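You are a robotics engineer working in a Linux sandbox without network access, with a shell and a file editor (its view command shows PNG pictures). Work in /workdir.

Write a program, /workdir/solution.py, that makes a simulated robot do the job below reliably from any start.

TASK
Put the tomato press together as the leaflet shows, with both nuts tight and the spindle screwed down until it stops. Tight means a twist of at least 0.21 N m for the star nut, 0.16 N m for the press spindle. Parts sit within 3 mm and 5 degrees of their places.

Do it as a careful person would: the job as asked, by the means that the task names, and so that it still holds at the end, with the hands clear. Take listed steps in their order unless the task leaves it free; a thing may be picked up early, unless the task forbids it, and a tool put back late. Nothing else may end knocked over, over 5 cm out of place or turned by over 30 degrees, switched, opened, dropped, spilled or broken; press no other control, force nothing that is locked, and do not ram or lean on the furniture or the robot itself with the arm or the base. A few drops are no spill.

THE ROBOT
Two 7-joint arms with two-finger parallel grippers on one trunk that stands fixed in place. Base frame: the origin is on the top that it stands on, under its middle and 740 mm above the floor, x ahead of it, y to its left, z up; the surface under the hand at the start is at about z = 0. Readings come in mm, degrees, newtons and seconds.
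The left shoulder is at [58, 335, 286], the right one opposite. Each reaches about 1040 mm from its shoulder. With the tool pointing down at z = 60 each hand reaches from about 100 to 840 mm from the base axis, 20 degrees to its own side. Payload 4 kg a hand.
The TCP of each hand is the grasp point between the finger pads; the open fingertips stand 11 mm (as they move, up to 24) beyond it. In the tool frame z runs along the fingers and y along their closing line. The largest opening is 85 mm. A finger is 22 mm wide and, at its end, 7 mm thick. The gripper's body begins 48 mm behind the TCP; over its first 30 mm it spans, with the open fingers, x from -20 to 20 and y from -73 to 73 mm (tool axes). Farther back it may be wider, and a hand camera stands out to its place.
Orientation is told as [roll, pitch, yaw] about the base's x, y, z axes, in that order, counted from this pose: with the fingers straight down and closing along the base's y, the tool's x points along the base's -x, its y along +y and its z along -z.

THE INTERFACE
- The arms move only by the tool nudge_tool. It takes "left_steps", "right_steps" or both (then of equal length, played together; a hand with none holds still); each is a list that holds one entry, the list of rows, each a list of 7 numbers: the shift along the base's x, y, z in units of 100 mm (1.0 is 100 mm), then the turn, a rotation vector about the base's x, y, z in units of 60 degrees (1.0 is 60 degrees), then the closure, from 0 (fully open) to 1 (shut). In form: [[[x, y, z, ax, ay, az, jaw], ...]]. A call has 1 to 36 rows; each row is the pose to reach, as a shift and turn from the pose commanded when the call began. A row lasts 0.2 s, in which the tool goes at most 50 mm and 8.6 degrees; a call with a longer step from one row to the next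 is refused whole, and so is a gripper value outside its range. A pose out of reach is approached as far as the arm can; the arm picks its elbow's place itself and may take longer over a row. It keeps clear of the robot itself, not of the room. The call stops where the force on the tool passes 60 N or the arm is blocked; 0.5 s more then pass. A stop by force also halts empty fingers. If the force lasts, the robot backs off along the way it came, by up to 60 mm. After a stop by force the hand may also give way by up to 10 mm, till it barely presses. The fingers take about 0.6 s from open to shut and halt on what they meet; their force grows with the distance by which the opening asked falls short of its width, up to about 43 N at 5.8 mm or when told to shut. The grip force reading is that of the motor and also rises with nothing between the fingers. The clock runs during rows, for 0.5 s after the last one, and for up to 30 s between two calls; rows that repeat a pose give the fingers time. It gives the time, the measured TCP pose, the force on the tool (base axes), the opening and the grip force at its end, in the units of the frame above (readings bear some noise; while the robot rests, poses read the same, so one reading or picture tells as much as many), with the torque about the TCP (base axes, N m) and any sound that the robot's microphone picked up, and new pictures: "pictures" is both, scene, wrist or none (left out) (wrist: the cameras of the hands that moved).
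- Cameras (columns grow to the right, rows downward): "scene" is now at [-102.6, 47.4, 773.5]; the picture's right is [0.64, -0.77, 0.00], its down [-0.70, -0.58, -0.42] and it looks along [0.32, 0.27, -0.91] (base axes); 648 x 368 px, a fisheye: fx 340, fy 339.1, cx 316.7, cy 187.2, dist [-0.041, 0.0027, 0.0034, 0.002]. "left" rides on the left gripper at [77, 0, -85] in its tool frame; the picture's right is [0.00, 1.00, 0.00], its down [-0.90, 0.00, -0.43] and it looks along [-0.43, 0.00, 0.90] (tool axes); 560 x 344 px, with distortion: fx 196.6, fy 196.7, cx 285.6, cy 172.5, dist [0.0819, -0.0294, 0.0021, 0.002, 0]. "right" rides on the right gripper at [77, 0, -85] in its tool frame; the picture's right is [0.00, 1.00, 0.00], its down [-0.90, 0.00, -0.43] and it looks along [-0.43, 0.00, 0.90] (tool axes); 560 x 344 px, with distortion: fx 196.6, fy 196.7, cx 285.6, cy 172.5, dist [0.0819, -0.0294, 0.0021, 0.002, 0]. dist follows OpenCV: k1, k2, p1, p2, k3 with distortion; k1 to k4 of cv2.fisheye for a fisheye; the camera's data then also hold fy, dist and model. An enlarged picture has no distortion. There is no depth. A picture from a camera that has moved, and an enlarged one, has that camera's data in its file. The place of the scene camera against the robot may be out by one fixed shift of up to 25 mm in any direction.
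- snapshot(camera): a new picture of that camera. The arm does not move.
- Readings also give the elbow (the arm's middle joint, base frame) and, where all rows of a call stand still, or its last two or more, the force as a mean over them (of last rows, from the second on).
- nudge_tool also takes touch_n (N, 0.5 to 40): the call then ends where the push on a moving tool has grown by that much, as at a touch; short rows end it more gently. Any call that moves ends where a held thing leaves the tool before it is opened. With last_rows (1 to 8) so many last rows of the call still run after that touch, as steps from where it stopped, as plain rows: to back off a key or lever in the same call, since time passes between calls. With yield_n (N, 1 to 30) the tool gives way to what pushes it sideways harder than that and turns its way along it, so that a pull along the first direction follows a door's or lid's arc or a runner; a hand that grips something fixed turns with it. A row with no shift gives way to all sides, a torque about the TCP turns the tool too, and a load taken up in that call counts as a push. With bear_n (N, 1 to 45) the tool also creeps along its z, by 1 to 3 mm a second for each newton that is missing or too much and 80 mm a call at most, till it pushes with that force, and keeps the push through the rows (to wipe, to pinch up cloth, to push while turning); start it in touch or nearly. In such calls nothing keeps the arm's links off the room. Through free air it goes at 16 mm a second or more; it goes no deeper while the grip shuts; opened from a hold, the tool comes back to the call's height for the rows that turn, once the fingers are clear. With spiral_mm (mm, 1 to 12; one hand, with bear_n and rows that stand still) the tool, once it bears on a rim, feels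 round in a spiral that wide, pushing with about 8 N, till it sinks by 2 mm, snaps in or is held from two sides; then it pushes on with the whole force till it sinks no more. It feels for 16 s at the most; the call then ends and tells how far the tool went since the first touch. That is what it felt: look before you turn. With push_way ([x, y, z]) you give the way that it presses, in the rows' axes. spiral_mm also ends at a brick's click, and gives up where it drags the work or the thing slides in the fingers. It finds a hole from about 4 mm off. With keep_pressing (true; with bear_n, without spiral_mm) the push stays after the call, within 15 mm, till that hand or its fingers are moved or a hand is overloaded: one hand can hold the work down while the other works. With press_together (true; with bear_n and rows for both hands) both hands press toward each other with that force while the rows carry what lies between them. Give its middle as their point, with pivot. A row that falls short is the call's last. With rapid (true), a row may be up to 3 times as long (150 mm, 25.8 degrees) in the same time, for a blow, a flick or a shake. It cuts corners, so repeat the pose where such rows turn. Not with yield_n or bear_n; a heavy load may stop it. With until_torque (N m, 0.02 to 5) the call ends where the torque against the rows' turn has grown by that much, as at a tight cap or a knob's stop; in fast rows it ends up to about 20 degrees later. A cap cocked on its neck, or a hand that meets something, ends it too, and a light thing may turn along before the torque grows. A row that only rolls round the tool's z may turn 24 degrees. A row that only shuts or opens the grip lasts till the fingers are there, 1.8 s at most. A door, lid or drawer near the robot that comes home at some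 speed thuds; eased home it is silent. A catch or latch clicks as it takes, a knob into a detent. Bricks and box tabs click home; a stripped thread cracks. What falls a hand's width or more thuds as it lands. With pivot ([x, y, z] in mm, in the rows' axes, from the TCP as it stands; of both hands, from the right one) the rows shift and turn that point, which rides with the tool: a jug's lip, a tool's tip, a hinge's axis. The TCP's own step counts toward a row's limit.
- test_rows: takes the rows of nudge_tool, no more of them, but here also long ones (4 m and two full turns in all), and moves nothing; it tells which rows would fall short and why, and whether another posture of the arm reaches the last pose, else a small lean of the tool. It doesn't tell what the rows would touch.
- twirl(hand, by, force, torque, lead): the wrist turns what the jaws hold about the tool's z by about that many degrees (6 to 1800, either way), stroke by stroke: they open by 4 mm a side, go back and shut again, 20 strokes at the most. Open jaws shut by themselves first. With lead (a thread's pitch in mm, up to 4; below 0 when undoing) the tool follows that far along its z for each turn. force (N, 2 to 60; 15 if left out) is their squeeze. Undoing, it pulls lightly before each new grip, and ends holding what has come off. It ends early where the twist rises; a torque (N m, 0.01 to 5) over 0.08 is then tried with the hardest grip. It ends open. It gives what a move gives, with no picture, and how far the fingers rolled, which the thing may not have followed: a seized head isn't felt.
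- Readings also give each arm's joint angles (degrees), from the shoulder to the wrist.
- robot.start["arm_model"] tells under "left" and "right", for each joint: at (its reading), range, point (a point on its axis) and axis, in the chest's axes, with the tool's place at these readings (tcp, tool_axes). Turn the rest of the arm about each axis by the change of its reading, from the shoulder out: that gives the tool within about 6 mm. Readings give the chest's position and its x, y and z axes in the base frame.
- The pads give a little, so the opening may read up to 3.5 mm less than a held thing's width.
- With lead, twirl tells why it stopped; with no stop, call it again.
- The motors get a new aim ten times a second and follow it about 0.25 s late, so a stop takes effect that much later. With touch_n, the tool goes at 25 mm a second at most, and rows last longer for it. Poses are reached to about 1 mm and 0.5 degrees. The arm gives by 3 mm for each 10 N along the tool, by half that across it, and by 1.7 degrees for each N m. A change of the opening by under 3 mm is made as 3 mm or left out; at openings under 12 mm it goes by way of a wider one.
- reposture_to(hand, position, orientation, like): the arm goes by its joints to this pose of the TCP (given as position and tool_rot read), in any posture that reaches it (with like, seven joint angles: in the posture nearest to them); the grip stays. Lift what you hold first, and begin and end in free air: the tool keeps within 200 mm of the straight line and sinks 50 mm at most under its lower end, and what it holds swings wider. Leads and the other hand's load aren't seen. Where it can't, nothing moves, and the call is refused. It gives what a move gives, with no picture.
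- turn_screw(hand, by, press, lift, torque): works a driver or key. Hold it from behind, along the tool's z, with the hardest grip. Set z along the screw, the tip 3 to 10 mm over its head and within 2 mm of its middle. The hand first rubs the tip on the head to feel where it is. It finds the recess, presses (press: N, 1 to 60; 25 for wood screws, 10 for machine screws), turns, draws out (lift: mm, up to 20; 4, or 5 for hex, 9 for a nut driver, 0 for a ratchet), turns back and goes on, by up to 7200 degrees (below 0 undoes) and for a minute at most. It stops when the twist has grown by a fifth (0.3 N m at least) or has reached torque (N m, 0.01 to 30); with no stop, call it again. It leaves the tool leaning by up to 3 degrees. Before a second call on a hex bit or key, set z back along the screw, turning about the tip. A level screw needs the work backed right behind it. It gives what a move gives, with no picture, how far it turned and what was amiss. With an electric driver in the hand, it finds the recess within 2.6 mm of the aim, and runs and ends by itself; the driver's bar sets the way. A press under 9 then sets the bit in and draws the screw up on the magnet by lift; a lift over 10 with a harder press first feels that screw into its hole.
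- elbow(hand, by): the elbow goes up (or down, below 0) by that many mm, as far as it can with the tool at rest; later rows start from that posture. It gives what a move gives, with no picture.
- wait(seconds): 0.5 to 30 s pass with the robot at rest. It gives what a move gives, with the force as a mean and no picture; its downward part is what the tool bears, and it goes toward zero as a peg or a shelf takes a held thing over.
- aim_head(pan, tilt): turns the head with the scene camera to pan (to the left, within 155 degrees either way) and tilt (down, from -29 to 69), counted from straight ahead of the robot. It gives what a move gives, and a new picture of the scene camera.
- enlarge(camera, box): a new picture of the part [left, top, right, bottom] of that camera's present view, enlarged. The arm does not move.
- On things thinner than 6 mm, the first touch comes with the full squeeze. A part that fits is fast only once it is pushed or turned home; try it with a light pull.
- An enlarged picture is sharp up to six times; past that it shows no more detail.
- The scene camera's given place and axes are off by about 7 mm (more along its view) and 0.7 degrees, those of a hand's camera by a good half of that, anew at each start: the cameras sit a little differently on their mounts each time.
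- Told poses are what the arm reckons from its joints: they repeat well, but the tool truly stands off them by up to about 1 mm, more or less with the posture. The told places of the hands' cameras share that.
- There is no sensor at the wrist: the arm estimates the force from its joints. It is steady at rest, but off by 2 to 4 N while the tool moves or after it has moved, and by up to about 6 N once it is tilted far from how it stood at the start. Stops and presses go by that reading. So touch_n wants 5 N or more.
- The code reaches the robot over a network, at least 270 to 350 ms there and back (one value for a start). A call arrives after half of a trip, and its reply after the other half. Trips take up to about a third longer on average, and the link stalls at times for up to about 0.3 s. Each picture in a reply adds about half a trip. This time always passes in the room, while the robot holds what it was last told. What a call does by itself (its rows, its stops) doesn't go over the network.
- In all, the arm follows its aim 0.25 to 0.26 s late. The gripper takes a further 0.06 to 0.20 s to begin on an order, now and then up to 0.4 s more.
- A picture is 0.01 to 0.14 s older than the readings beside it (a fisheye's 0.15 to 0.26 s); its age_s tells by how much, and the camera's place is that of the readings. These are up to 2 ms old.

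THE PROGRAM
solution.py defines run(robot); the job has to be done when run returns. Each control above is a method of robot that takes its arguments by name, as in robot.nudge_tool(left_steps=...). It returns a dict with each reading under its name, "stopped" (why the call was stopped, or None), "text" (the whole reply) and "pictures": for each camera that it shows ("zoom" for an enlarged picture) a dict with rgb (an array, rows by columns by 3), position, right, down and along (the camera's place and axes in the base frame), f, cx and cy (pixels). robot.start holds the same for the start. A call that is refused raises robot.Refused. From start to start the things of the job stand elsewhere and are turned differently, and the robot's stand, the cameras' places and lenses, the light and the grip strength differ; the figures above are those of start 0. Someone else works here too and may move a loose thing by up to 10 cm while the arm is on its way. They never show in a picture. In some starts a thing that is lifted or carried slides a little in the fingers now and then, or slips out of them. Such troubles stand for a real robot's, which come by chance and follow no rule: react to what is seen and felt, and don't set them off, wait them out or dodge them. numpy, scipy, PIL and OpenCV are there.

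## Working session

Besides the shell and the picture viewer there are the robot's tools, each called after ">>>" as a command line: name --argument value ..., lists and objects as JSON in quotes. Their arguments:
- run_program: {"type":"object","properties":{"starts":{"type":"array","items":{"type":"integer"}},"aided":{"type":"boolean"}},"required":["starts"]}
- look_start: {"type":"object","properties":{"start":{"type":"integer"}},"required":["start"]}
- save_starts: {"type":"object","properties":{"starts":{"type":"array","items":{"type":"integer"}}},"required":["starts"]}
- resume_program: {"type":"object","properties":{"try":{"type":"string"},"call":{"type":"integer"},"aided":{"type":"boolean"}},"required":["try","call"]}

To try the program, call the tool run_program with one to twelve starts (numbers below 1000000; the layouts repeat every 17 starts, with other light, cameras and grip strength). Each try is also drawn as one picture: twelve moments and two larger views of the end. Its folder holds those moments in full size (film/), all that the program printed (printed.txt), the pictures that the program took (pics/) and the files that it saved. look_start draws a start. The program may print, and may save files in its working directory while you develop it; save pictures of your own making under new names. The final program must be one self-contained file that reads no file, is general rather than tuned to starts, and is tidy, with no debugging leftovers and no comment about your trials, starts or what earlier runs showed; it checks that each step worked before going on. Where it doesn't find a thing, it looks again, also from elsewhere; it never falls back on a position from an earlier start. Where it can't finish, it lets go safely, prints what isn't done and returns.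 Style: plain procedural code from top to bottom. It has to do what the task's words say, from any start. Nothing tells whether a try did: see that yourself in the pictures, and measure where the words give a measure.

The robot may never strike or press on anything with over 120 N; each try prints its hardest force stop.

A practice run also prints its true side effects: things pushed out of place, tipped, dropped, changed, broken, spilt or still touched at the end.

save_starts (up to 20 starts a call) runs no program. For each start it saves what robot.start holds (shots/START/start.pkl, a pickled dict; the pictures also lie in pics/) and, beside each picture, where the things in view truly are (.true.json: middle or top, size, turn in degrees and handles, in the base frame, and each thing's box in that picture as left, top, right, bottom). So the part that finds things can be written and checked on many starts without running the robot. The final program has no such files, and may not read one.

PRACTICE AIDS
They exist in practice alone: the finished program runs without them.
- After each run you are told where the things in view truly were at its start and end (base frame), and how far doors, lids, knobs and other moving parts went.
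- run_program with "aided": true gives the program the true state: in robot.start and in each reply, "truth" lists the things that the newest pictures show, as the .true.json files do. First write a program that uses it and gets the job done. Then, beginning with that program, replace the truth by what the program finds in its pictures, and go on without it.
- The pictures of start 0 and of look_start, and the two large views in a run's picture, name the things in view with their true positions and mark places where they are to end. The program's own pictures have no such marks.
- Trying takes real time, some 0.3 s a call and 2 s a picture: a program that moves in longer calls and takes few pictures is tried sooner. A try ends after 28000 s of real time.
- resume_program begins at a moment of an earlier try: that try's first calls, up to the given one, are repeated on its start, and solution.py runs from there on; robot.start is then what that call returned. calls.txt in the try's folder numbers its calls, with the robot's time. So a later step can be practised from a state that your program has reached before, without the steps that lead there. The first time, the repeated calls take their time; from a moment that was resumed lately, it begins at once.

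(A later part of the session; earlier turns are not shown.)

```bash
cd /workdir; cat src/h_find.py
```

```text
# ---------------------------------------------------------------- finding things

def things(*kinds):
    return [thing for thing in S['things'] if thing['kind'] in kinds]


def lacking(kind):
    """Whether a thing of this kind is still to be found. One for which no plan could be made may be a mistake."""
    return sum(not thing.get('doubted') for thing in things(kind)) < COUNTS[kind]


def press_pose():
    return things('base')[0]['pose']


def middle_of(thing):
    return apply(thing['pose'], SHAPES[thing['kind']]['middle'][None])[0]


def blocks_of(some):
    return [(SHAPES[thing['kind']]['solids'], thing['pose']) for thing in some]


def on_table(points, margin=0.0):
    """Which points lie over the press's stretch of the table."""
    x, y, _ = np.moveaxis(apply(inv(things('room')[0]['pose']), points), -1, 0)
    return (x > margin) & (x < TABLE_DEPTH - margin) & (y < -margin) & (y > margin - STRETCH)


def from_edges(points):
    """How far points are from the table's long edges, over which a thing could fall."""
    return TABLE_DEPTH / 2 - np.abs(apply(inv(things('room')[0]['pose']), points)[..., 0] - TABLE_DEPTH / 2)


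def learn_table_tone(views):
    """The table's tone in each hand's camera, from the patch in front of the trunk."""
    patch = grid(span(80, 300, 10), span(-200, 450, 10), [0])
    for hand in {view['hand'] for view in views}:
        seen = [lookup(view['tone'], project(view, patch[in_sight(view, patch)])[0]) for view in views if view['hand'] == hand]
        S['table'][hand] = np.median(np.vstack(seen), 0)


def sort_colours(view):
    """Give each pixel a colour by how its tone differs from the table's."""
    tone = cv2.GaussianBlur(view['tone'], (0, 0), 0.7) - S['table'][view['hand']].astype(np.float32)
    for reach in (0.05, 0.03):
        plain = (np.abs(tone[::3, ::3, 1:]).max(2) < reach) & (np.abs(tone[::3, ::3, 0]) < 0.7) & (view['open'][::3, ::3] > 0)
        if plain.mean() > 0.06:
            tone -= np.median(tone[::3, ::3][plain], 0)
    bright, red, yellow = np.moveaxis(tone, 2, 0)
    grey = np.abs(red) + np.abs(yellow) < 0.085
    weight = (grey & (view['open'] > 0) & (np.abs(bright) < 0.5))[::4, ::4].astype(np.float32)
    around = cv2.GaussianBlur(weight * bright[::4, ::4], (0, 0), 12) / (cv2.GaussianBlur(weight, (0, 0), 12) + 0.05)
    dim = (bright < cv2.resize(np.minimum(around, 0), bright.shape[::-1]) - 0.3) & (red + yellow < 0.03)
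    blue = red + yellow < -0.085
    wood = (yellow + 0.25 * bright > 0.185) & (bright > -0.55) & (red > 0.06)
    view['colour'] = np.select([(red > 0.3) & (yellow < 0.5 * red - 0.08), wood, (yellow > 0.055) & (red > 0.06),
                                (blue & (bright < -0.05)) | dim, blue | (bright > 0.3), grey],
                               [RED, WOOD, BROWN, DARK, PALE, TABLE], OTHER).astype(np.uint8)


def match(kind, pose, shifts, views, step):
    """How well edges and colours bear out a thing at the pose, moved by each of the shifts, to within a step."""
    shape, total, weight = SHAPES[kind], 0.0, 0.0
    for view in views:
        edges, shown = edge_scores(shape, pose, shifts, view, step / max(grain(view, apply(pose, shape['middle'][None])[0]), 0.1))
        total, weight = total + edges * colour_scores(shape, pose, shifts, view) * shown, weight + shown
    return total / (weight + 0.25)


def close_in(kind, pose, views, reach):
    """The best pose within reach of this one, moved and turned on the table."""
    middle = apply(pose, SHAPES[kind]['middle'][None])[0]
    shifts = grid(span(-reach, reach, reach / 4), span(-reach, reach, reach / 4), [0])
    turns = np.degrees(reach / SHAPES[kind]['radius']) * np.array([0, -0.3, 0.3, -0.6, 0.6, -1, 1])
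    poses = [shift(*middle) @ turn(Z, a) @ shift(*-middle) @ pose for a in turns[:1 if looks_round(kind, pose) else 7]]
    scores = np.array([match(kind, turned, shifts, views, reach / 3) for turned in poses])
    best = np.unravel_index(scores.argmax(), scores.shape)
    return shift(*shifts[best[1]]) @ poses[best[0]], scores.max()


def looks_round(kind, pose):
    return kind in ROUND and lean(pose) < 10


def sweep(kind, rests, places, views, step):
    """For each place on the table, the best of these resting poses and its score."""
    scores = np.zeros((len(rests), len(places)))
    tiles = np.floor(places[:, :2] / max(0.45 * views[0]['eye'][2], 2 * SHAPES[kind]['radius'])) @ [1, 1000]
    for part in (tiles == key for key in np.unique(tiles)):
        middle = places[part].mean(0)
        facing = [view for view in views if in_sight(view, places[part] + 10 * Z).any() or kind == 'leaflet']
        for n, rest in enumerate(rests if facing else []):
            scores[n, part] = match(kind, shift(*middle) @ rest, places[part] - middle, facing, step)
    poses = np.array(rests)[scores.argmax(0)]
    poses[:, :3, 3] += places
    return poses, scores.max(0)


def find_room(views):
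    """The table with the wall at its end and the railing along its front, from where its colour shows."""
    seen = np.zeros(len(CELLS), np.uint8)
    for view in views:
        seen |= at_cells(view, (view['colour'] == TABLE) & view['open'])
    cells = CELLS[cv2.morphologyEx(seen.reshape(MAP_SIZE, -1), cv2.MORPH_OPEN, np.ones((9, 9), np.uint8)).ravel() > 0]
    rears, best = np.arange(-400, 1, 3), (0, 0, 0)
    for yaw in span(-90, 45, 0.5):
        across = np.sort(cells @ turn(Z, yaw)[:3, 0])
        counts = np.searchsorted(across, rears + TABLE_DEPTH - 10) - np.searchsorted(across, rears + 10)
        best = max(best, (counts.max(), yaw, rears[counts.argmax()]))
    pose = turn(Z, best[1]) @ shift(best[2])
    local = apply(inv(pose), cells)
    pose = pose @ shift(0, np.percentile(local[(local[:, 0] > 100) & (local[:, 0] < 500), 1], 99.7) + 5)
    return dict(kind='room', pose=fit(SHAPES['room'], pose, views, [10, 10, 0, 0, 0, 1], reaches=(14, 8, 5, 3))[0])


def at_cells(view, mask):
    """Which cells of the table's map show within this mask."""
    pixels, depth = project(view, CELLS)
    return (lookup(255 * mask.astype(np.uint8), pixels) == 255) & (depth > 50) & (depth < 1000)


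def find_leaflets(views):
    room = things('room')[0]['pose']
    places = apply(room, grid(span(400, 700, 20), span(-2000, -200, 20), [0]))
    poses, scores = sweep('leaflet', [turn(Z, heading(room[:, 0]) + a) for a in span(-15, 15, 5)], places, views, 18)
    found = []
    for _ in range(2):
        pose, score = close_in('leaflet', close_in('leaflet', poses[scores.argmax()], views, 24)[0], views, 8)
        scores[distance(poses, pose) < 420] = 0
        log('leaflet', round(score, 2), pose[:2, 3], heading(pose[:, 0]))  #dev
        if score > 0.22:
            found.append(dict(kind='leaflet', pose=fit(SHAPES['leaflet'], pose, views, [4, 4, 0, 0, 0, 1], reaches=(6, 4, 3))[0]))
    return found


def neighbours(thing):
    """The things that may hide a part of this one."""
    return [other for other in S['things'] if other is not thing and other['kind'] != 'room'
            and np.linalg.norm(middle_of(other) - middle_of(thing)) < SHAPES[other['kind']]['radius'] + SHAPES[thing['kind']]['radius'] + 130]


def shown_spots(thing, view):
    """The thing's spots that face the camera, their colours, and which of them nothing hides."""
    points, colours = facing_spots(SHAPES[thing['kind']], thing['pose'], view)
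    shown = in_sight(view, points)
    for solids, pose in blocks_of(neighbours(thing) + [thing]) if shown.any() else []:
        shown[shown] = ~hidden(solids, pose, view['eye'], points[shown] + 1.5 * unit(view['eye'] - points[shown]))
    return points, colours, shown


def colours_seen(thing, view):
    """How much of a thing is in sight, and which shares of that have its own colour and the table's."""
    points, colours, shown = shown_spots(thing, view)
    if not shown.any():
        return 0.0, 0.0, 0.0
    columns, rows = np.round(project(view, points[shown])[0]).astype(int).T
    found = view['colour'][rows, columns]
    return shown.mean(), np.mean(found & colours[shown] > 0), np.mean(found == TABLE)


def levelled(thing, view):
    """The nearest pose in which a part rests on the bare table, with its middle at the same place in the view."""
    kind, pose = thing['kind'], thing['pose']
    spins = np.arange(0, 360, dict(stave=90, yoke=180).get(kind, 5))
    ups = np.array([(pose @ turn(Z, spin) @ turn(X, -tilt))[:3, 2] for spin, tilt in grid(spins, TOPPLED[kind])])
    up = ups[ups[:, 2].argmax()]
    rest = resting(kind, turn(unit(np.cross(up, Z)), np.degrees(np.arccos(min(up[2], 1)))) @ pose)
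    place = ground(view, project(view, middle_of(thing)[None])[0], middle_of(dict(thing, pose=rest))[2])[0]
    return shift(*place[:2]) @ rest


def best_view(thing, views):
    """The view that shows a thing in most detail, and its blur there: a pixel's size, counted larger if a part is hidden."""
    blurs = [max(grain(view, middle_of(thing)), 0.2) / max(np.r_[shown_spots(thing, view)[2], 0].mean(), 1e-3) ** 2 for view in views]
    return views[np.argmin(blurs)], min(blurs)


def spout_first(pose, views):
    """This pose of the base or its opposite: the one with the spout where red has shown, till staves are in the press."""
    body = [solid for n, solid in enumerate(SHAPES['base']['solids']) if n != 2]
    for view in views if len(S['seated']) < 3 else []:
        for side in (1, -1):
            spots = apply(pose, side * grid([-5, 0, 5], [-100, -104, -108], [0]) + 27 * Z)
            pixels = project(view, spots)[0]
            shown = in_sight(view, spots) & ~hidden(body, pose, view['eye'], ground(view, pixels))
            red, bare = (lookup(np.uint8(view['colour'] == colour), pixels)[shown].sum() for colour in (RED, TABLE))
            S['spout'] = S['spout'] - side * pose[:3, 1] * (float(red) - bare) / max(grain(view, spots[0]), 1)
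    return pose @ turn(Z, 180 * (S['spout'] @ pose[:3, 1] > 0))


def fit_part(kind, pose, view, slack, frame, options):
    """Fit a kind's shape. The spindle is then tried with the lobes of its knob, turned this way and that."""
    fits = [fit(SHAPES[kind], pose, [view], slack, frame=frame, **options)]
    for spin in range(0, 60, 10) if kind == 'spindle' and fits[0][1] > 0.3 else []:
        pose, support = fit(LOBED[kind], fits[0][0] @ turn(Z, spin), [view], slack, frame=turn(Z, -spin) @ frame, **options)
        fits.append((pose @ turn(Z, -spin), support))
    return max(fits, key=lambda each: each[1])


def settle(thing, views, reach):
    """Fit a thing to the best of the views. Returns whether edges and colours there bear it out."""
    kind, shape = thing['kind'], SHAPES[thing['kind']]
    view, thing['blur'] = best_view(thing, views)
    fine = max(0.8, 0.6 * grain(view, middle_of(thing)))
    options = dict(others=blocks_of(neighbours(thing)), reaches=np.geomspace(max(reach, 2 * fine), fine, 5))
    may_lean = kind == 'stave' or thing.get('fallen')
    pose = levelled(thing, view) if may_lean else thing['pose']
    pose, support = fit_part(kind, pose, view, [5, 5, 0, 0, 0, 0 if looks_round(kind, pose) else 5],
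                             inv(pose) @ shift(*middle_of(dict(thing, pose=pose))), options)
    if may_lean:
        free, free_support = fit_part(kind, thing['pose'], view, [6, 6, 6, 8, 8, 8], shift(*shape['middle']), options)
        sunk = room_at(apply(pose, thing_points(kind)), [thing]).min() < -3.5
        raised = apply(free - pose, shape['middle'][None])[0, 2] > (2 + 2 * fine) * min(1, 55 / shape['radius'])
        if free_support > support + (-0.05 if sunk else 0.08) and raised:
            pose, support = free, free_support
    thing['pose'] = spout_first(pose, views) if kind == 'base' and support > 0.35 else pose
    shown, own, bare = colours_seen(thing, view)
    thing.update(support=support, likeness=support * own)
    log('   fit', kind, middle_of(thing), 'tilt %.1f blur %.2f support %.2f shown %.2f own %.2f bare %.2f' % (tilt_of(pose), thing['blur'], support, shown, own, bare))  #dev
    return support > 0.35 and support * own > 0.33 and own > 0.65 and shown > 0.2


def explain(view, some):
    """Close the pixels that these things account for."""
    for thing in some:
        own = np.bitwise_or.reduce(SHAPES[thing['kind']]['spot_colours']) if thing['kind'] in COUNTS else 255
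        size = 1 + int(np.clip(1.5 / grain(view, middle_of(thing)), 1, 6)) + 4 * (thing['kind'] not in COUNTS)
        view['open'] = view['open'] & ~(covered(view, blocks_of([thing]), size) & ((view['colour'] != WOOD) | (own & WOOD > 0)))


def blobs(view, colour):
    """The open pixels of a colour, without those in thin streaks."""
    size = 3 + 2 * int(1.2 * view['f'] / view['eye'][2])
    return np.argwhere(cv2.erode((view['colour'] & colour > 0) * view['open'], np.ones((size, size), np.uint8)))[:, ::-1]


def search_step(kind):
    return np.clip(SHAPES[kind]['radius'] / 10, 3.5, 9)


def guesses(kind, rests, propped, rest_of):
    """Poses that a thing may have where its colour shows, with their scores. If that is a common one, it is propped only on known things."""
    colour, anchor, period = SIGNS[kind]
    radius, step = SHAPES[kind]['radius'], search_step(kind)
    poses, scores = [np.zeros((0, 4, 4))], [np.zeros(0)]
    signs = [blobs(view, colour) for view in rest_of]
    for n, rest in enumerate(rests + propped):
        x, y, z = apply(rest, np.array([anchor], float))[0]
        places = np.vstack([ground(view, pixels, z) for view, pixels in zip(rest_of, signs)])
        if kind == 'nut' and rest[2, 2] < -0.8:  # its brass end hides the dark middle
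            places = (places[:, None] + ring(9, 0, 8)).reshape(-1, 3)
        places = np.unique(np.round(places[on_table(places, 5)] / step) @ [1, 1j, 0]) * step
        places = np.c_[places.real, places.imag, 0 * places.real]
        if n >= len(rests) and len(places) and colour not in (WOOD, RED):
            places = places[room_at(places + z * Z, most=radius + 20) < radius + 10]
        if len(places) > 3:
            yaws = [0] if looks_round(kind, rest) else span(0, 360 if propped else period, np.degrees(1.6 * step / radius))[1:]
            found = sweep(kind, [turn(Z, a) @ shift(-x, -y) @ rest for a in yaws], places, rest_of, step)
            poses, scores = poses + [found[0]], scores + [found[1]]
    return np.vstack(poses), np.concatenate(scores)


def discover(kind, views, rest_of):
    """Search what is left of the views for more things of a kind."""
    anchor, step = np.array([SIGNS[kind][1]], float), search_step(kind)
    poses, scores = guesses(kind, [resting(kind, turn(X, tilt), support) for tilt, support in RESTS.get(kind, [(0, 0)])], [], rest_of)
    for _ in range(3 * COUNTS[kind] + 1):
        if not len(scores) or scores.max() < 0.1 or not lacking(kind):
            break
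        guess = poses[scores.argmax()]
        scores[(distance(poses, guess) < 3 * step) & (angle(poses, guess) < 25)] = 0
        pose, score = close_in(kind, guess, rest_of, step)
        thing = dict(kind=kind, pose=pose)
        if score > 0.15 and settle(thing, views, step):
            log('   new', kind, 'score %.2f' % score)  #dev
            S['things'].append(thing)
            points = apply(poses, anchor)[:, 0]
            before = np.sum([in_sight(view, points) for view in rest_of], 0)
            for view in rest_of:
                explain(view, [thing])
            scores *= np.sum([in_sight(view, points) for view in rest_of], 0) > 0.5 * before


def unexplained_on_press(view):
    """Like unexplained, but the press and the arms' feet stay open, and only those edges count that they don't account for."""
    press = things('base', 'column') + S['seated']
    rest = {key: value for key, value in view.items() if isinstance(key, str)}
    rest['open'] = unexplained(view)['open'] | view['open'] & covered(view, blocks_of(press), 6)
    rest['fresh'] = np.ones(view['open'].shape, np.uint8)
    for thing in press:
        shape, width = SHAPES[thing['kind']], 2 + int(2 / grain(view, middle_of(thing)))
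        index = shown_edges(shape, thing['pose'], view, blocks_of(neighbours(thing)), 2000)
        ends = [project(view, apply(thing['pose'], shape['points'][index] + mm * shape['along'][index]))[0] for mm in (-2, 2)]
        cv2.polylines(rest['fresh'], np.round(np.stack(ends, 1)).astype(np.int32), False, 0, width)
    explain(rest, loose('stave', 'plate', 'block'))
    return rest


def discover_fallen(kind, views):
    """Search the views for parts of a kind that may lie in any way, on the table or on other things."""
    step, rest_of = search_step(kind), [unexplained_on_press(view) for view in views]
    rests = [turn(X, tilt) for tilt in TOPPLED[kind]] + [turn(Y, 90)] * (kind == 'stave')
    if kind == 'yoke':
        propped = [turn(Y, pitch) @ turn(X, roll) for pitch, roll in grid(span(0, 24, 6), span(-90, 90, 30))]
    elif kind == 'stave':
        propped = [turn(X, tilt) @ turn(Z, spin) for tilt, spin in grid(span(6, 90, 12), span(0, 150, 30))]
    else:
        propped = [turn(X, tilt) for tilt in span(0, 180, 15)]
    poses, scores = guesses(kind, [resting(kind, rest) for rest in rests],
                            [resting(kind, rest, support) for rest in propped for support in (0, 28, 70, 115)], rest_of)
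    best = np.argsort(-scores)[:3000]
    poses, scores = poses[best], scores[best]
    if len(best):
        scores *= np.percentile(room_at(apply(poses, thing_points(kind)[::3])), 15, axis=1) > -4
    found = []
    while len(scores) and scores.max() > 0.1 and len(found) < 30:
        thing = dict(kind=kind, pose=close_in(kind, poses[scores.argmax()], rest_of, step)[0], fallen=True)
        scores[(distance(poses, poses[scores.argmax()]) < 3 * step) & (angle(poses, poses[scores.argmax()]) < 20)] = 0
        likely = settle(thing, views, step) and settle(thing, views, step / 2) and thing['support'] > 0.58
        found.append((likely * thing['likeness'] * match(kind, thing['pose'], np.zeros((1, 3)), rest_of, 1.5)[0], thing))
        log('      cand', found[-1][0] * 100)  #dev
    for score, thing in sorted(found, key=lambda each: -each[0]):
        points = apply(thing['pose'], thing_points(kind))
        if (score > 0.14 and lacking(kind) and np.percentile(room_at(points), 5) > -3
                and max(in_sight(view, points).mean() for view in rest_of) > 0.4):
            log('   fallen', kind, middle_of(thing), tilt_of(thing['pose']), '%.2f %.2f' % (thing['support'], score), check(thing))  #dev
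            S['things'].append(dict(thing, seen_from=best_view(thing, views)[0]['eye']))
            for view in rest_of:
                explain(view, [thing])


def try_propped(thing, view):
    """Give a part that fits badly a pose near by in which it is propped up, if that fits much better."""
    before = list(S['things'])
    forget(thing)
    discover_fallen(thing['kind'], [view])
    for new in S['things'][len(before) - 1:]:
        if new['support'] > max(thing['support'] + 0.12, 0.72) and np.linalg.norm(middle_of(new) - middle_of(thing)) < 60:
            thing.update(pose=new['pose'], support=new['support'], fallen=True)
    S['things'] = before


def unexplained(view):
    """A copy of the view in which only the table, and what is on it but not yet known, is open."""
    rest = dict(view, open=view['open'] & covered(view, [([cuboid(4, TABLE_DEPTH - 4, -1900, -2, 0, 1)], things('room')[0]['pose'])]))
    explain(rest, [thing for thing in S['things'] if thing['kind'] != 'room'])
    return rest


def forget(thing):
    S['things'] = [other for other in S['things'] if other is not thing]


def known(thing):
    return any(other is thing for other in S['things'])


def loose(*kinds):
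    """The things of these kinds that are neither in a hand nor in the press."""
    return [thing for thing in things(*kinds) if not thing.get('hand') and 'seat' not in thing]


def follow_base():
    """What sits in the press goes where its base is."""
    S['things'] = [thing for thing in S['things'] if 'seat' not in thing]
    for base in things('base'):
        for thing in S['seated']:
            thing['pose'] = base['pose'] @ thing['seat']
        S['things'] += S['seated']


def move_press(pose):
    things('base')[0]['pose'] = pose
    follow_base()


def recheck(views, wanted):
    """Fit the loose things anew where the views cast doubt on them or show them better, and forget those that they don't bear out.

    Returns the forgotten things that may be there all the same.
    """
    unsure = []
    for thing in sorted(loose(*COUNTS), key=lambda thing: -middle_of(thing)[2]):
        view, blur = best_view(thing, views)
        shown, own, bare = colours_seen(thing, view)
        before = dict(thing)
        doubt = (blur < 0.8 * thing['blur'] or bare > 0.15 or own < 0.6) and not (thing['kind'] == 'base' and S['seated'])
        grazing = unit(view['eye'] - middle_of(thing))[2] < 0.42 and np.linalg.norm(view['eye'] - middle_of(thing)) > 280
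        if shown < 0.25 or not (thing is wanted or doubt and not grazing):
            continue
        borne_out = bare < 0.6 and (settle(thing, [view], np.clip(3 * thing['blur'], 3, 9)) or thing['support'] > 0.7 + bare / 3)
        if not borne_out or thing is wanted and thing.get('fallen') and thing['support'] < 0.55:
            thing.update(before)
            if blur < 2.5 or bare > 0.6:
                log('   gone', thing['kind'], middle_of(thing), 'shown %.2f own %.2f bare %.2f' % (shown, own, bare))  #dev
                forget(thing)
                unsure += [thing] * int(bare < 0.45 and thing is not wanted)
    return unsure


def notice(views, wanted=None, fallen=None):
    """Bring the things up to date with these views; the wanted one is fitted anew in any case, and one kind may have fallen."""
    for view in views:
        sort_colours(view)
    unsure = recheck(views, wanted)
    kept = list(S['things'])
    follow_base()
    if not things('base'):
        discover('base', views, [unexplained(view) for view in views])
        follow_base()
    if fallen and lacking(fallen):
        discover_fallen(fallen, views)
    missing = [kind for kind in COUNTS if lacking(kind) and kind != 'base' and (things('base') or not S['seated'])]
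    rest_of = [unexplained(view) for view in views] if missing else []
    for kind in missing:
        discover(kind, views, rest_of)
    for thing in unsure:
        new = [other for other in things(thing['kind']) if all(other is not old for old in kept)]
        if lacking(thing['kind']) and all(np.linalg.norm(middle_of(other) - middle_of(thing)) > 45 for other in new):
            S['things'].append(thing)
            kept.append(thing)
    S['things'] = [thing for thing in S['things'] if not thing.get('doubted') or lacking(thing['kind'])]
    follow_base()


def map_clutter(views):
    """How far each cell of the table's map is from what else lies about."""
    strange, bare = np.zeros((2, len(CELLS)), bool)
    for view in views:
        rest = unexplained(view)
        strange |= at_cells(rest, (rest['colour'] & (PALE | BROWN | OTHER) > 0) & rest['open'])
        bare |= at_cells(view, (view['colour'] == TABLE) & view['open'])
    clutter = cv2.morphologyEx((strange & ~bare).reshape(MAP_SIZE, -1).astype(np.uint8), cv2.MORPH_OPEN, np.ones((3, 3), np.uint8))
    S['clutter'] = 5 * cv2.distanceTransform(1 - clutter, cv2.DIST_L2, 3) - 12
```

```bash
cd /workdir; cat src/i_plan.py
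```

```text
# ---------------------------------------------------------------- choosing grips and places

# a grip may mount a thing, stand it up, only carry it, or only press on it to drag it
FINAL, TURNING, CARRYING, DRAGGING = 1, 2, 3, 4
APPROACH = 40.0
TWIRL_ROLL = 85.0


def grips_at(point, up, closing, leans, width, rank, cost=0.0):
    """Grips from the side 'up' whose pads reach down to the point, leaning about the closing line."""
    found = []
    for side, a in grid([1, -1], leans):
        along = turn(closing, a)[:3, :3] @ -up
        pose = shift(*(point + up * (8 * np.cos(np.radians(a)) + 11 * abs(np.sin(np.radians(a)))) - along * (fingertip(width) - 8)))
        pose[:3, :3] = np.c_[np.cross(side * closing, along), side * closing, along]
        found.append(dict(pose=pose, hold=pose, width=width, rank=rank, cost=cost + (a / 50) ** 2))
    return found


def stave_grips():
    grips = []
    for end, face in grid([1, -1], [1, -1]):
        for place, cost in ((34, 0.0), (18, 0.3)):
            for up, closing, depth, width in ((Y, X, -3.8, 32), (X, Y, -9, 10)):
                point = depth * face * up + end * place * Z
                toward = np.cross(face * up, end * Z) @ closing
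                grips += grips_at(point, face * up, closing, toward * np.array([33, 44, 55]), width, TURNING, cost - 0.5)
                grips += grips_at(point, face * up, closing, toward * np.array([-30, -15, 0, 18]), width, CARRYING, 0.5 - cost)
    for end in (1, -1):
        for place, closing, width in ((0, Z, 36), (0, X, 2), (25, Z, 2), (-25, Z, 2), (25, X, 2), (-25, X, 2)):
            grips += grips_at(np.array([0, 6 * end, place]), end * Y, closing, [0, 25, -25, 45, -45], width, DRAGGING, abs(place) / 25 - width / 60)
        grips += grips_at(28 * end * Z, end * Z, Y, [0, 15, -15], 10, FINAL)
        grips += grips_at(28 * end * Z, end * Z, Y, [35, -35], 10, CARRYING)
        grips += grips_at(28 * end * Z, end * Z, X, [0, 20, -20, 40, -40], 32, CARRYING)
    return grips


def yoke_grips():
    """A skew grip rolls the yoke flat against the pads, so it then holds it like the level one."""
    grips = []
    for side in (1, -1):
        grips += grips_at(np.array([30 * side, 0, 38]), Z, Y, [0, 15, -15], 22.6, FINAL)
        grips += grips_at(np.array([115 * side, 0, 1.2]), Z, X, [56, -56, 63, -63], 70, TURNING)
        for x in (30, 62):
            level = grips_at(np.array([x * side, 0, 38]), Z, Y, [0, 20, -20, 40, -40], 22.6, CARRYING, x / 30)
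            grips += level + [dict(grip, pose=shift(0, 0, 48) @ turn(X, a) @ shift(0, 0, -48) @ grip['pose'], width=26, cost=grip['cost'] + abs(a) / 6)
                              for grip in level for a in (12, -12, 21, -21)]
    return grips


def round_grips(kind, closing):
    """The grips on a round part with this closing line."""
    if kind == 'hoop':
        return [grip for side in (1, -1) for leans, rank in (([0], FINAL), ([25, -25], CARRYING))
                for grip in grips_at(64.7 * side * closing + 4 * Z, Z, closing, leans, 19.5, rank)]
    # how deep the pads reach, from the top (1) or from the bottom (-1), with which leans, and the width there
    table = dict(plate=[(24, 1, [0, 20], 32, FINAL), (24, 1, [40], 32, CARRYING), (24, 1, [65, 75], 32, TURNING)],
                 block=[(16, 1, [0, 20], 40, FINAL), (10, 1, [40, 52], 40, TURNING), (35, -1, [40, 52, 75], 40, CARRYING)],
                 nut=[(10, 1, [0], 29, FINAL), (6, 1, [15], 29, CARRYING), (3, 1, [30, 45], 29, TURNING), (21, -1, [45, 75], 29, CARRYING)],
                 spindle=[(56, 1, [0], 53, FINAL), (72, -1, [50, 60], 53, TURNING)])
    return [grip for height, side, leans, width, rank in table[kind]
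            for grip in grips_at(height * Z, side * Z, closing, sorted({*leans, *np.negative(leans)}), width, rank)]


@functools.cache
def grips_on(kind):
    """All grips on a kind of part. A grip's pose is that of the tool in the part's frame as it closes, its hold that afterward."""
    if kind in ('stave', 'yoke'):
        return stave_grips() if kind == 'stave' else yoke_grips()
    grips = [grip for closing in ring(1.0, 0, 24)[:12] for grip in round_grips(kind, closing)]
    if kind == 'spindle':
        up = turn(X, -LYING)[:3, 2]
        level = (grips_at(64.4 * Z - 8 * up, up, X, [-40, -20, 0, 20, 40], 53, CARRYING)
                 + grips_at(33 * Z - 9 * up, up, X, [-40, -20, 0, 20, 40], 12, CARRYING, 1))
        grips += [dict(grip, pose=turn(Z, a) @ grip['pose'], hold=turn(Z, a) @ grip['pose'], cost=grip['cost'] + abs(a) / 25)
                  for grip in level for a in (0, 24, -24)]
    return grips


def hand_costs(hand, tools, opening, skip):
    """What it costs to bring the hand to each of these poses along its fingers; 999 where it can't be."""
    costs = np.full(len(tools), 999.0)
    index = np.flatnonzero((tools[:, 2, 2] < -0.25) & (apply(tools, grid([-11, 11], [-opening / 2, opening / 2], [fingertip(opening)]))[..., 2].min(1) > -1.5))
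    room = np.full(len(index), 30.0)
    for back in (0, APPROACH):
        if len(index):
            room = np.minimum(room, hand_room(hand, tools[index] @ shift(0, 0, -back), opening, skip) - back / 10)
            index, room = index[room > 0.5], room[room > 0.5]
    if len(index):
        poses = np.vstack([tools[index], shift(0, 0, APPROACH) @ tools[index], tools[index] @ shift(0, 0, -APPROACH)])
        reach = postures(hand, poses)[1].reshape(3, -1).max(0)
        costs[index] = reach + 2 * np.maximum(0, 1 - room / 14) ** 2
    failures = sum(np.exp(-(distance(tools, tool) / 70) ** 2 - (angle(tools, tool) / 35) ** 2) for tool in S['shunned'])
    return np.where(failures > 1.9, 999, costs + 3 * failures)


def usable_grips(hand, thing, pose, rank):
    """The grips of this rank that the hand can take on the thing at this pose, the cheapest first."""
    spin = turn(Z, heading(pose[2, :3]) - 90 if thing['kind'] in ROUND and lean(pose) > 10 else 0)
    grips = [dict(grip, pose=spin @ grip['pose'], hold=spin @ grip['hold']) for grip in grips_on(thing['kind']) if grip['rank'] == rank]
    skews = [abs(pose[2, :3] @ grip['pose'][:3, 1]) for grip in grips]
    found = []
    for spare, most in [(0, 0.42)] if rank == DRAGGING else [(11, 0.42), (6, 0.8 if pose is thing['pose'] and thing.get('fallen') else 0.42)]:
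        for width in {grip['width'] for grip, skew in zip(grips, skews) if skew < most}:
            some = [grip for grip, skew in zip(grips, skews) if skew < most and grip['width'] == width]
            costs = hand_costs(hand, pose @ np.array([grip['pose'] for grip in some]), width + spare, [thing])
            found += [dict(grip, opening=width + spare, cost=grip['cost'] + cost) for grip, cost in zip(some, costs) if cost < 99]
        if found:
            break
    return sorted(found, key=lambda grip: grip['cost'])


def way_out(hand, thing, grip):
    """Shifts that free a gripped thing: straight up, or first out from under what is above it. None if there are none."""
    pose = thing['pose']
    ways = ring(1.0, 0, 8, heading(pose[:3, 2]))[[0, 4, 2, 6, 1, 3, 5, 7]]
    tight = min(load_room(hand, thing, pose[None])[0], 0) - 1.0
    for slide in [np.zeros(3), *(25 * ways), *(50 * ways[:2]), *(80 * ways[:2])]:
        corners = [slide + 1.5 * Z, slide + APPROACH * Z]
        steps = [corners[0] * part for part in span(0, 1, 0.2)] + [corners[0] + z * Z for z in span(0, APPROACH, 6)]
        poses = np.array([shift(*step) @ pose for step in steps])
        if (load_room(hand, thing, poses).min() > tight and hand_room(hand, poses @ grip['pose'], grip['width'], [thing]).min() > 0
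                and postures(hand, poses[-1:] @ grip['pose'])[1][0] < 99):
            return corners if slide.any() else corners[1:]
    return None


def roll_costs(hand, start, tools):
    """A price on long ways and long turns of the wrist."""
    first, lasts = to_polar(hand, start), to_polar(hand, tools)
    return np.abs(lasts[:, 5] - first[5]) / 400 + distance(start, tools) / 700


def wound_back(hand, kind, place, roll=TWIRL_ROLL):
    """The tool plumb over this place, low around a threaded part, and rolled so that it has room to screw it in."""
    bearing, reach = to_polar(hand, shift(*place) @ DOWN)[:2]
    width = grips_on(kind)[0]['width']
    return from_polar(hand, [[bearing, reach, THREADS[kind]['tips'] + fingertip(width), 0, 0, roll]])[0]


def seat_costs(hand, kind, hold, width, seats, skip):
    """What it costs the hand to set a part, so held, on each of these seats in the press."""
    tools = press_pose() @ seats @ hold
    costs = hand_costs(hand, tools, width + 6, skip)
    if kind in THREADS:
        strokes = np.array([wound_back(hand, kind, (press_pose() @ seats[0])[:3, 3], roll) for roll in (TWIRL_ROLL, -TWIRL_ROLL)])
        costs += postures(hand, strokes)[1].max() + np.abs(to_polar(hand, tools)[:, 5] - TWIRL_ROLL) / 100
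    return costs


def best_seat(hand, thing, grip, start, seats):
    """Of the seats in the press, the cheapest for a thing held by this grip, and its cost."""
    costs = seat_costs(hand, thing['kind'], grip['hold'], grip['width'], seats, [thing]) + roll_costs(hand, start, press_pose() @ seats @ grip['hold'])
    return seats[costs.argmin()], costs.min()


def make_task(kind, seats):
    """What a step's plans work toward: the seats, the hand that is to mount the part, and what each of its holds costs there."""
    holds = {hold_key(grip): grip for grip in grips_on(kind) if grip['rank'] == FINAL}
    tasks = []
    for hand, extra in (('left', 0), ('right', 4)):
        costs = {key: seat_costs(hand, kind, grip['hold'], grip['width'], seats, loose(kind)).min() for key, grip in holds.items()}
        tasks.append(dict(seats=seats, fitter=hand, costs=costs, cost=extra + min(costs[key] + holds[key]['cost'] for key in holds)))
        if tasks[0]['cost'] < 4:
            break
    return min(tasks, key=lambda task: task['cost'])


def hold_key(grip):
    """What a grip has in common with those that differ only by a turn about the part's own axis."""
    return tuple(np.round(grip['hold'][2], 1))


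def free_spots(hand, thing):
    """Bare places on the table near this arm and well away from the trunk, and the room around each."""
    spots = np.vstack([ring(r, 0, int(r / 5.5)) for r in span(230, 680, 35)])
    spots = np.r_[arm_foot(hand), 0] + spots[SIDE[hand] * heading(spots) > -85]
    spots = spots[on_table(spots, 70) & (np.linalg.norm(spots, axis=1) > 280) & (SIDE[hand] * spots[:, 1] > -130)]
    room = np.min([room_at(spots + z * Z, [thing], 110) for z in (4, 45, 100)], 0)
    return spots, np.minimum(room, clutter_room(spots))


def next_cost(thing, pose, rank, task):
    """What it would cost the mounting hand to go on from this pose of a thing with a grip of this rank."""
    grips = usable_grips(task['fitter'], thing, pose, rank)
    return min((grip['cost'] + (task['costs'][hold_key(grip)] if rank == FINAL and task['costs'] else 0) for grip in grips), default=999)


def best_spot(hand, thing, grip, start, rank, task):
    """A free place to set a thing down so that the mounting hand then has a grip of this rank: the pose and its cost."""
    kind, radius, hold = thing['kind'], SHAPES[thing['kind']]['radius'], grip['hold']
    side = dict(spindle=LYING, yoke=86, plate=129).get(kind, 90)
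    tilts = [side, -side] if rank == TURNING or kind == 'spindle' else [0, 180] if kind == 'stave' else [0]
    axis = unit(hold[:3, 1] * [1, 1, 0]) if kind in ROUND else np.eye(3)[np.abs(hold[:3, 1]).argmax()]
    rests = np.array([resting(kind, turn(Z, yaw) @ turn(axis, tilt)) for yaw, tilt in grid(span(0, 340, 20), tilts)])
    rests = rests[((rests @ hold)[:, 2, 2] < -0.25)]
    spots, room = free_spots(task['fitter'], thing)
    spots, room = spots[room > min(radius, 45)], room[room > min(radius, 45)]
    if not len(rests) or not len(spots):
        return None, 999
    poses = np.tile(rests, (len(spots), 1, 1))
    poses[:, :3, 3] += np.repeat(spots, len(rests), 0)
    costs = roll_costs(hand, start, poses @ hold) + distance(poses, press_pose()) / 700 + np.repeat(1 - room / 110, len(rests)) * 2
    # an arm has the most freedom at middling distances, with its fingers leaning outward farther out and inward nearer
    polar = to_polar(hand, poses @ hold)
    costs += (polar[:, 5] / 170) ** 4 + ((polar[:, 1] - 450 + 4 * polar[:, 4]) / 250) ** 2
    costs += ((np.linalg.norm(poses[:, :2, 3] - arm_foot(task['fitter']), axis=1) - 430) / 250) ** 2
    costs += 1.5 * np.maximum(0, (220 - from_edges(poses[:, :3, 3])) / 100) ** 2
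    costs += 1.5 * (from_rod(press_pose()[:3, 3], start[:3, 3] * [1, 1, 0], poses[:, :3, 3] * [1, 1, 0]) < 120)
    order, found = costs.argsort()[:1500], []
    for batch in np.array_split(order, max(1, len(order) // 100)):
        corners = apply(poses[batch], SHAPES[kind]['corners'])
        batch = batch[on_table(corners, 25).all(1) & (clutter_room(corners).min(1) > 12) & (load_room(hand, thing, poses[batch]) > 12)]
        total = costs[batch] + hand_costs(hand, poses[batch] @ hold, grip['opening'], [thing])
        found += [(total[n] + next_cost(thing, poses[batch[n]], rank, task), batch[n]) for n in total.argsort()[:4] if total[n] < 99]
        if sum(cost < 99 for cost, _ in found) > 2:
            break
    cost, best = min(found, default=(999, 0))
    return (poses[best] if cost < 99 else None), cost


def right_way_up(thing):
    """Whether a part lies so that one grip may take it and mount it."""
    if thing['kind'] == 'stave':
        return lean(thing['pose']) < 45
    return tilt_of(thing['pose']) < (110 if thing['kind'] == 'spindle' else 30)


def plan_move(hand, thing, task):
    """How to take a thing a step toward the task's seats, or with none just elsewhere.

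    The plan has a grip and an aim: the rank of grip that the thing is set down for, or None if it is mounted.
    """
    aims = [(FINAL, TURNING), (TURNING, TURNING), (TURNING, CARRYING), (FINAL, CARRYING)]
    if right_way_up(thing):
        aims = [(None, FINAL)] * (hand == task['fitter'] and bool(task['costs'])) + [(FINAL, FINAL), (FINAL, CARRYING), (FINAL, TURNING)]
    for aim, rank in aims:
        plans = []
        grips = [grip for grip in usable_grips(hand, thing, thing['pose'], rank) if aim or task['costs'][hold_key(grip)] < 99]
        for grip in grips[:12 if aim else None]:
            if plans and (len(plans) >= (1 if aim else 4) or grip['cost'] > plans[0]['cost']):
                break
            shifts, tool = way_out(hand, thing, grip), thing['pose'] @ grip['pose']
            if shifts is not None:
                cost = (best_spot(hand, thing, grip, tool, aim, task) if aim else best_seat(hand, thing, grip, tool, task['seats']))[1]
                cost += grip['cost'] + roll_costs(hand, tool_pose(hand), tool[None])[0] + 0.5 * len(shifts)
                plans += [dict(hand=hand, thing=thing, grip=grip, aim=aim, task=task, cost=cost)] * int(cost < 99)
        if plans:
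            return min(plans, key=lambda plan: plan['cost'])
    return None


def plan_drag(hand, thing, task):
    """How to drag a lying stave to where the fingers have room beside it."""
    pose = thing['pose']
    grips = usable_grips(hand, thing, pose, DRAGGING)[:6]
    if not grips:
        return None
    slides = np.vstack([ring(length, 0, 16) for length in (20, 40, 70, 110)])
    paths = np.array([[shift(*part * slide) @ pose for part in span(0, 1, 1 / 12)] for slide in slides])
    room = load_room(hand, thing, paths.reshape(-1, 4, 4)).reshape(len(slides), -1)
    farther = np.linalg.norm(paths[:, -1, :2, 3] - arm_foot(hand), axis=1) - np.linalg.norm(pose[:2, 3] - arm_foot(hand))
    costs = farther / 50 + np.linalg.norm(slides, axis=1) / 60 - room[:, -1] / 10
    free = np.flatnonzero((room.min(1) > min(room[0, 0], 3) - 1) & on_table(paths[:, -1, :3, 3], 45))
    plans = []
    for n in sorted(free, key=lambda n: costs[n]):
        grip = next((grip for grip in grips if hand_costs(hand, paths[n, ::3] @ grip['pose'], grip['opening'], [thing]).max() < 99), None)
        if grip:
            then = usable_grips(hand, thing, paths[n, -1], TURNING) or usable_grips(hand, thing, paths[n, -1], CARRYING)
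            cost = costs[n] + grip['cost'] + (then[0]['cost'] + (then[0]['rank'] == CARRYING) if then else 9)
            plans.append(dict(hand=hand, thing=thing, grip=grip, aim=DRAGGING, task=task, slide=slides[n], cost=cost))
    return min(plans, key=lambda plan: plan['cost'], default=None)


def plan_clearing(hand, thing, task):
    """How to take away another part that keeps the hand from this one."""
    for other in neighbours(thing):
        if other['kind'] in TOPPLED and other['kind'] != thing['kind'] and 'seat' not in other:
            forget(other)
            helps = plan_move(hand, thing, task)
            S['things'].append(other)
            plan = helps and plan_move(hand, other, dict(task, fitter='left', costs=None))
            if plan:
                return plan
    return None


def nut_costs():
    return np.array([make_task('nut', seats_for('nut', place))['cost'] for place in (0, 1)])


def plan_shift(place, lengths):
    """How to slide the press, by this one of its posts, the shortest way to where a hand can turn both nuts."""
    base = things('base')[0]
    pose, press, plans = base['pose'], [base] + S['seated'], []
    post = seats_for('nut', place)[0, :3, 3] * [1, 1, 0] + 62 * Z
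    grips = [grip for closing in ring(1.0, 0, 12)[:6] for grip in grips_at(post, Z, closing, [0, 15, -15, 30, -30], 18, DRAGGING)]
    holds = np.array([grip['pose'] for grip in grips])
    reach = {hand: hand_costs(hand, pose @ holds, 40, []) + [grip['cost'] - SIDE[hand] for grip in grips] for hand in SIDE}
    for length in lengths:
        for slide in ring(length, 0, 16):
            path = np.array([shift(*part * slide) @ pose for part in (0.25, 0.5, 0.75, 1)])
            points = apply(path, thing_points('base'))
            if on_table(points, 10).all() and min(room_at(points, press).min(), clutter_room(points).min()) > 4:
                move_press(path[-1])
                cost = nut_costs().sum()
                for hand in SIDE if cost < 99 else ():
                    costs = reach[hand] + np.max([hand_costs(hand, step @ holds, 40, press) for step in path[1::2]], 0)
                    plans += [dict(hand=hand, grip=grips[costs.argmin()], slide=slide, cost=8 * cost + costs.min())] * int(costs.min() < 99)
                move_press(pose)
        if plans:
            return min(plans, key=lambda plan: plan['cost'])
    return None
```

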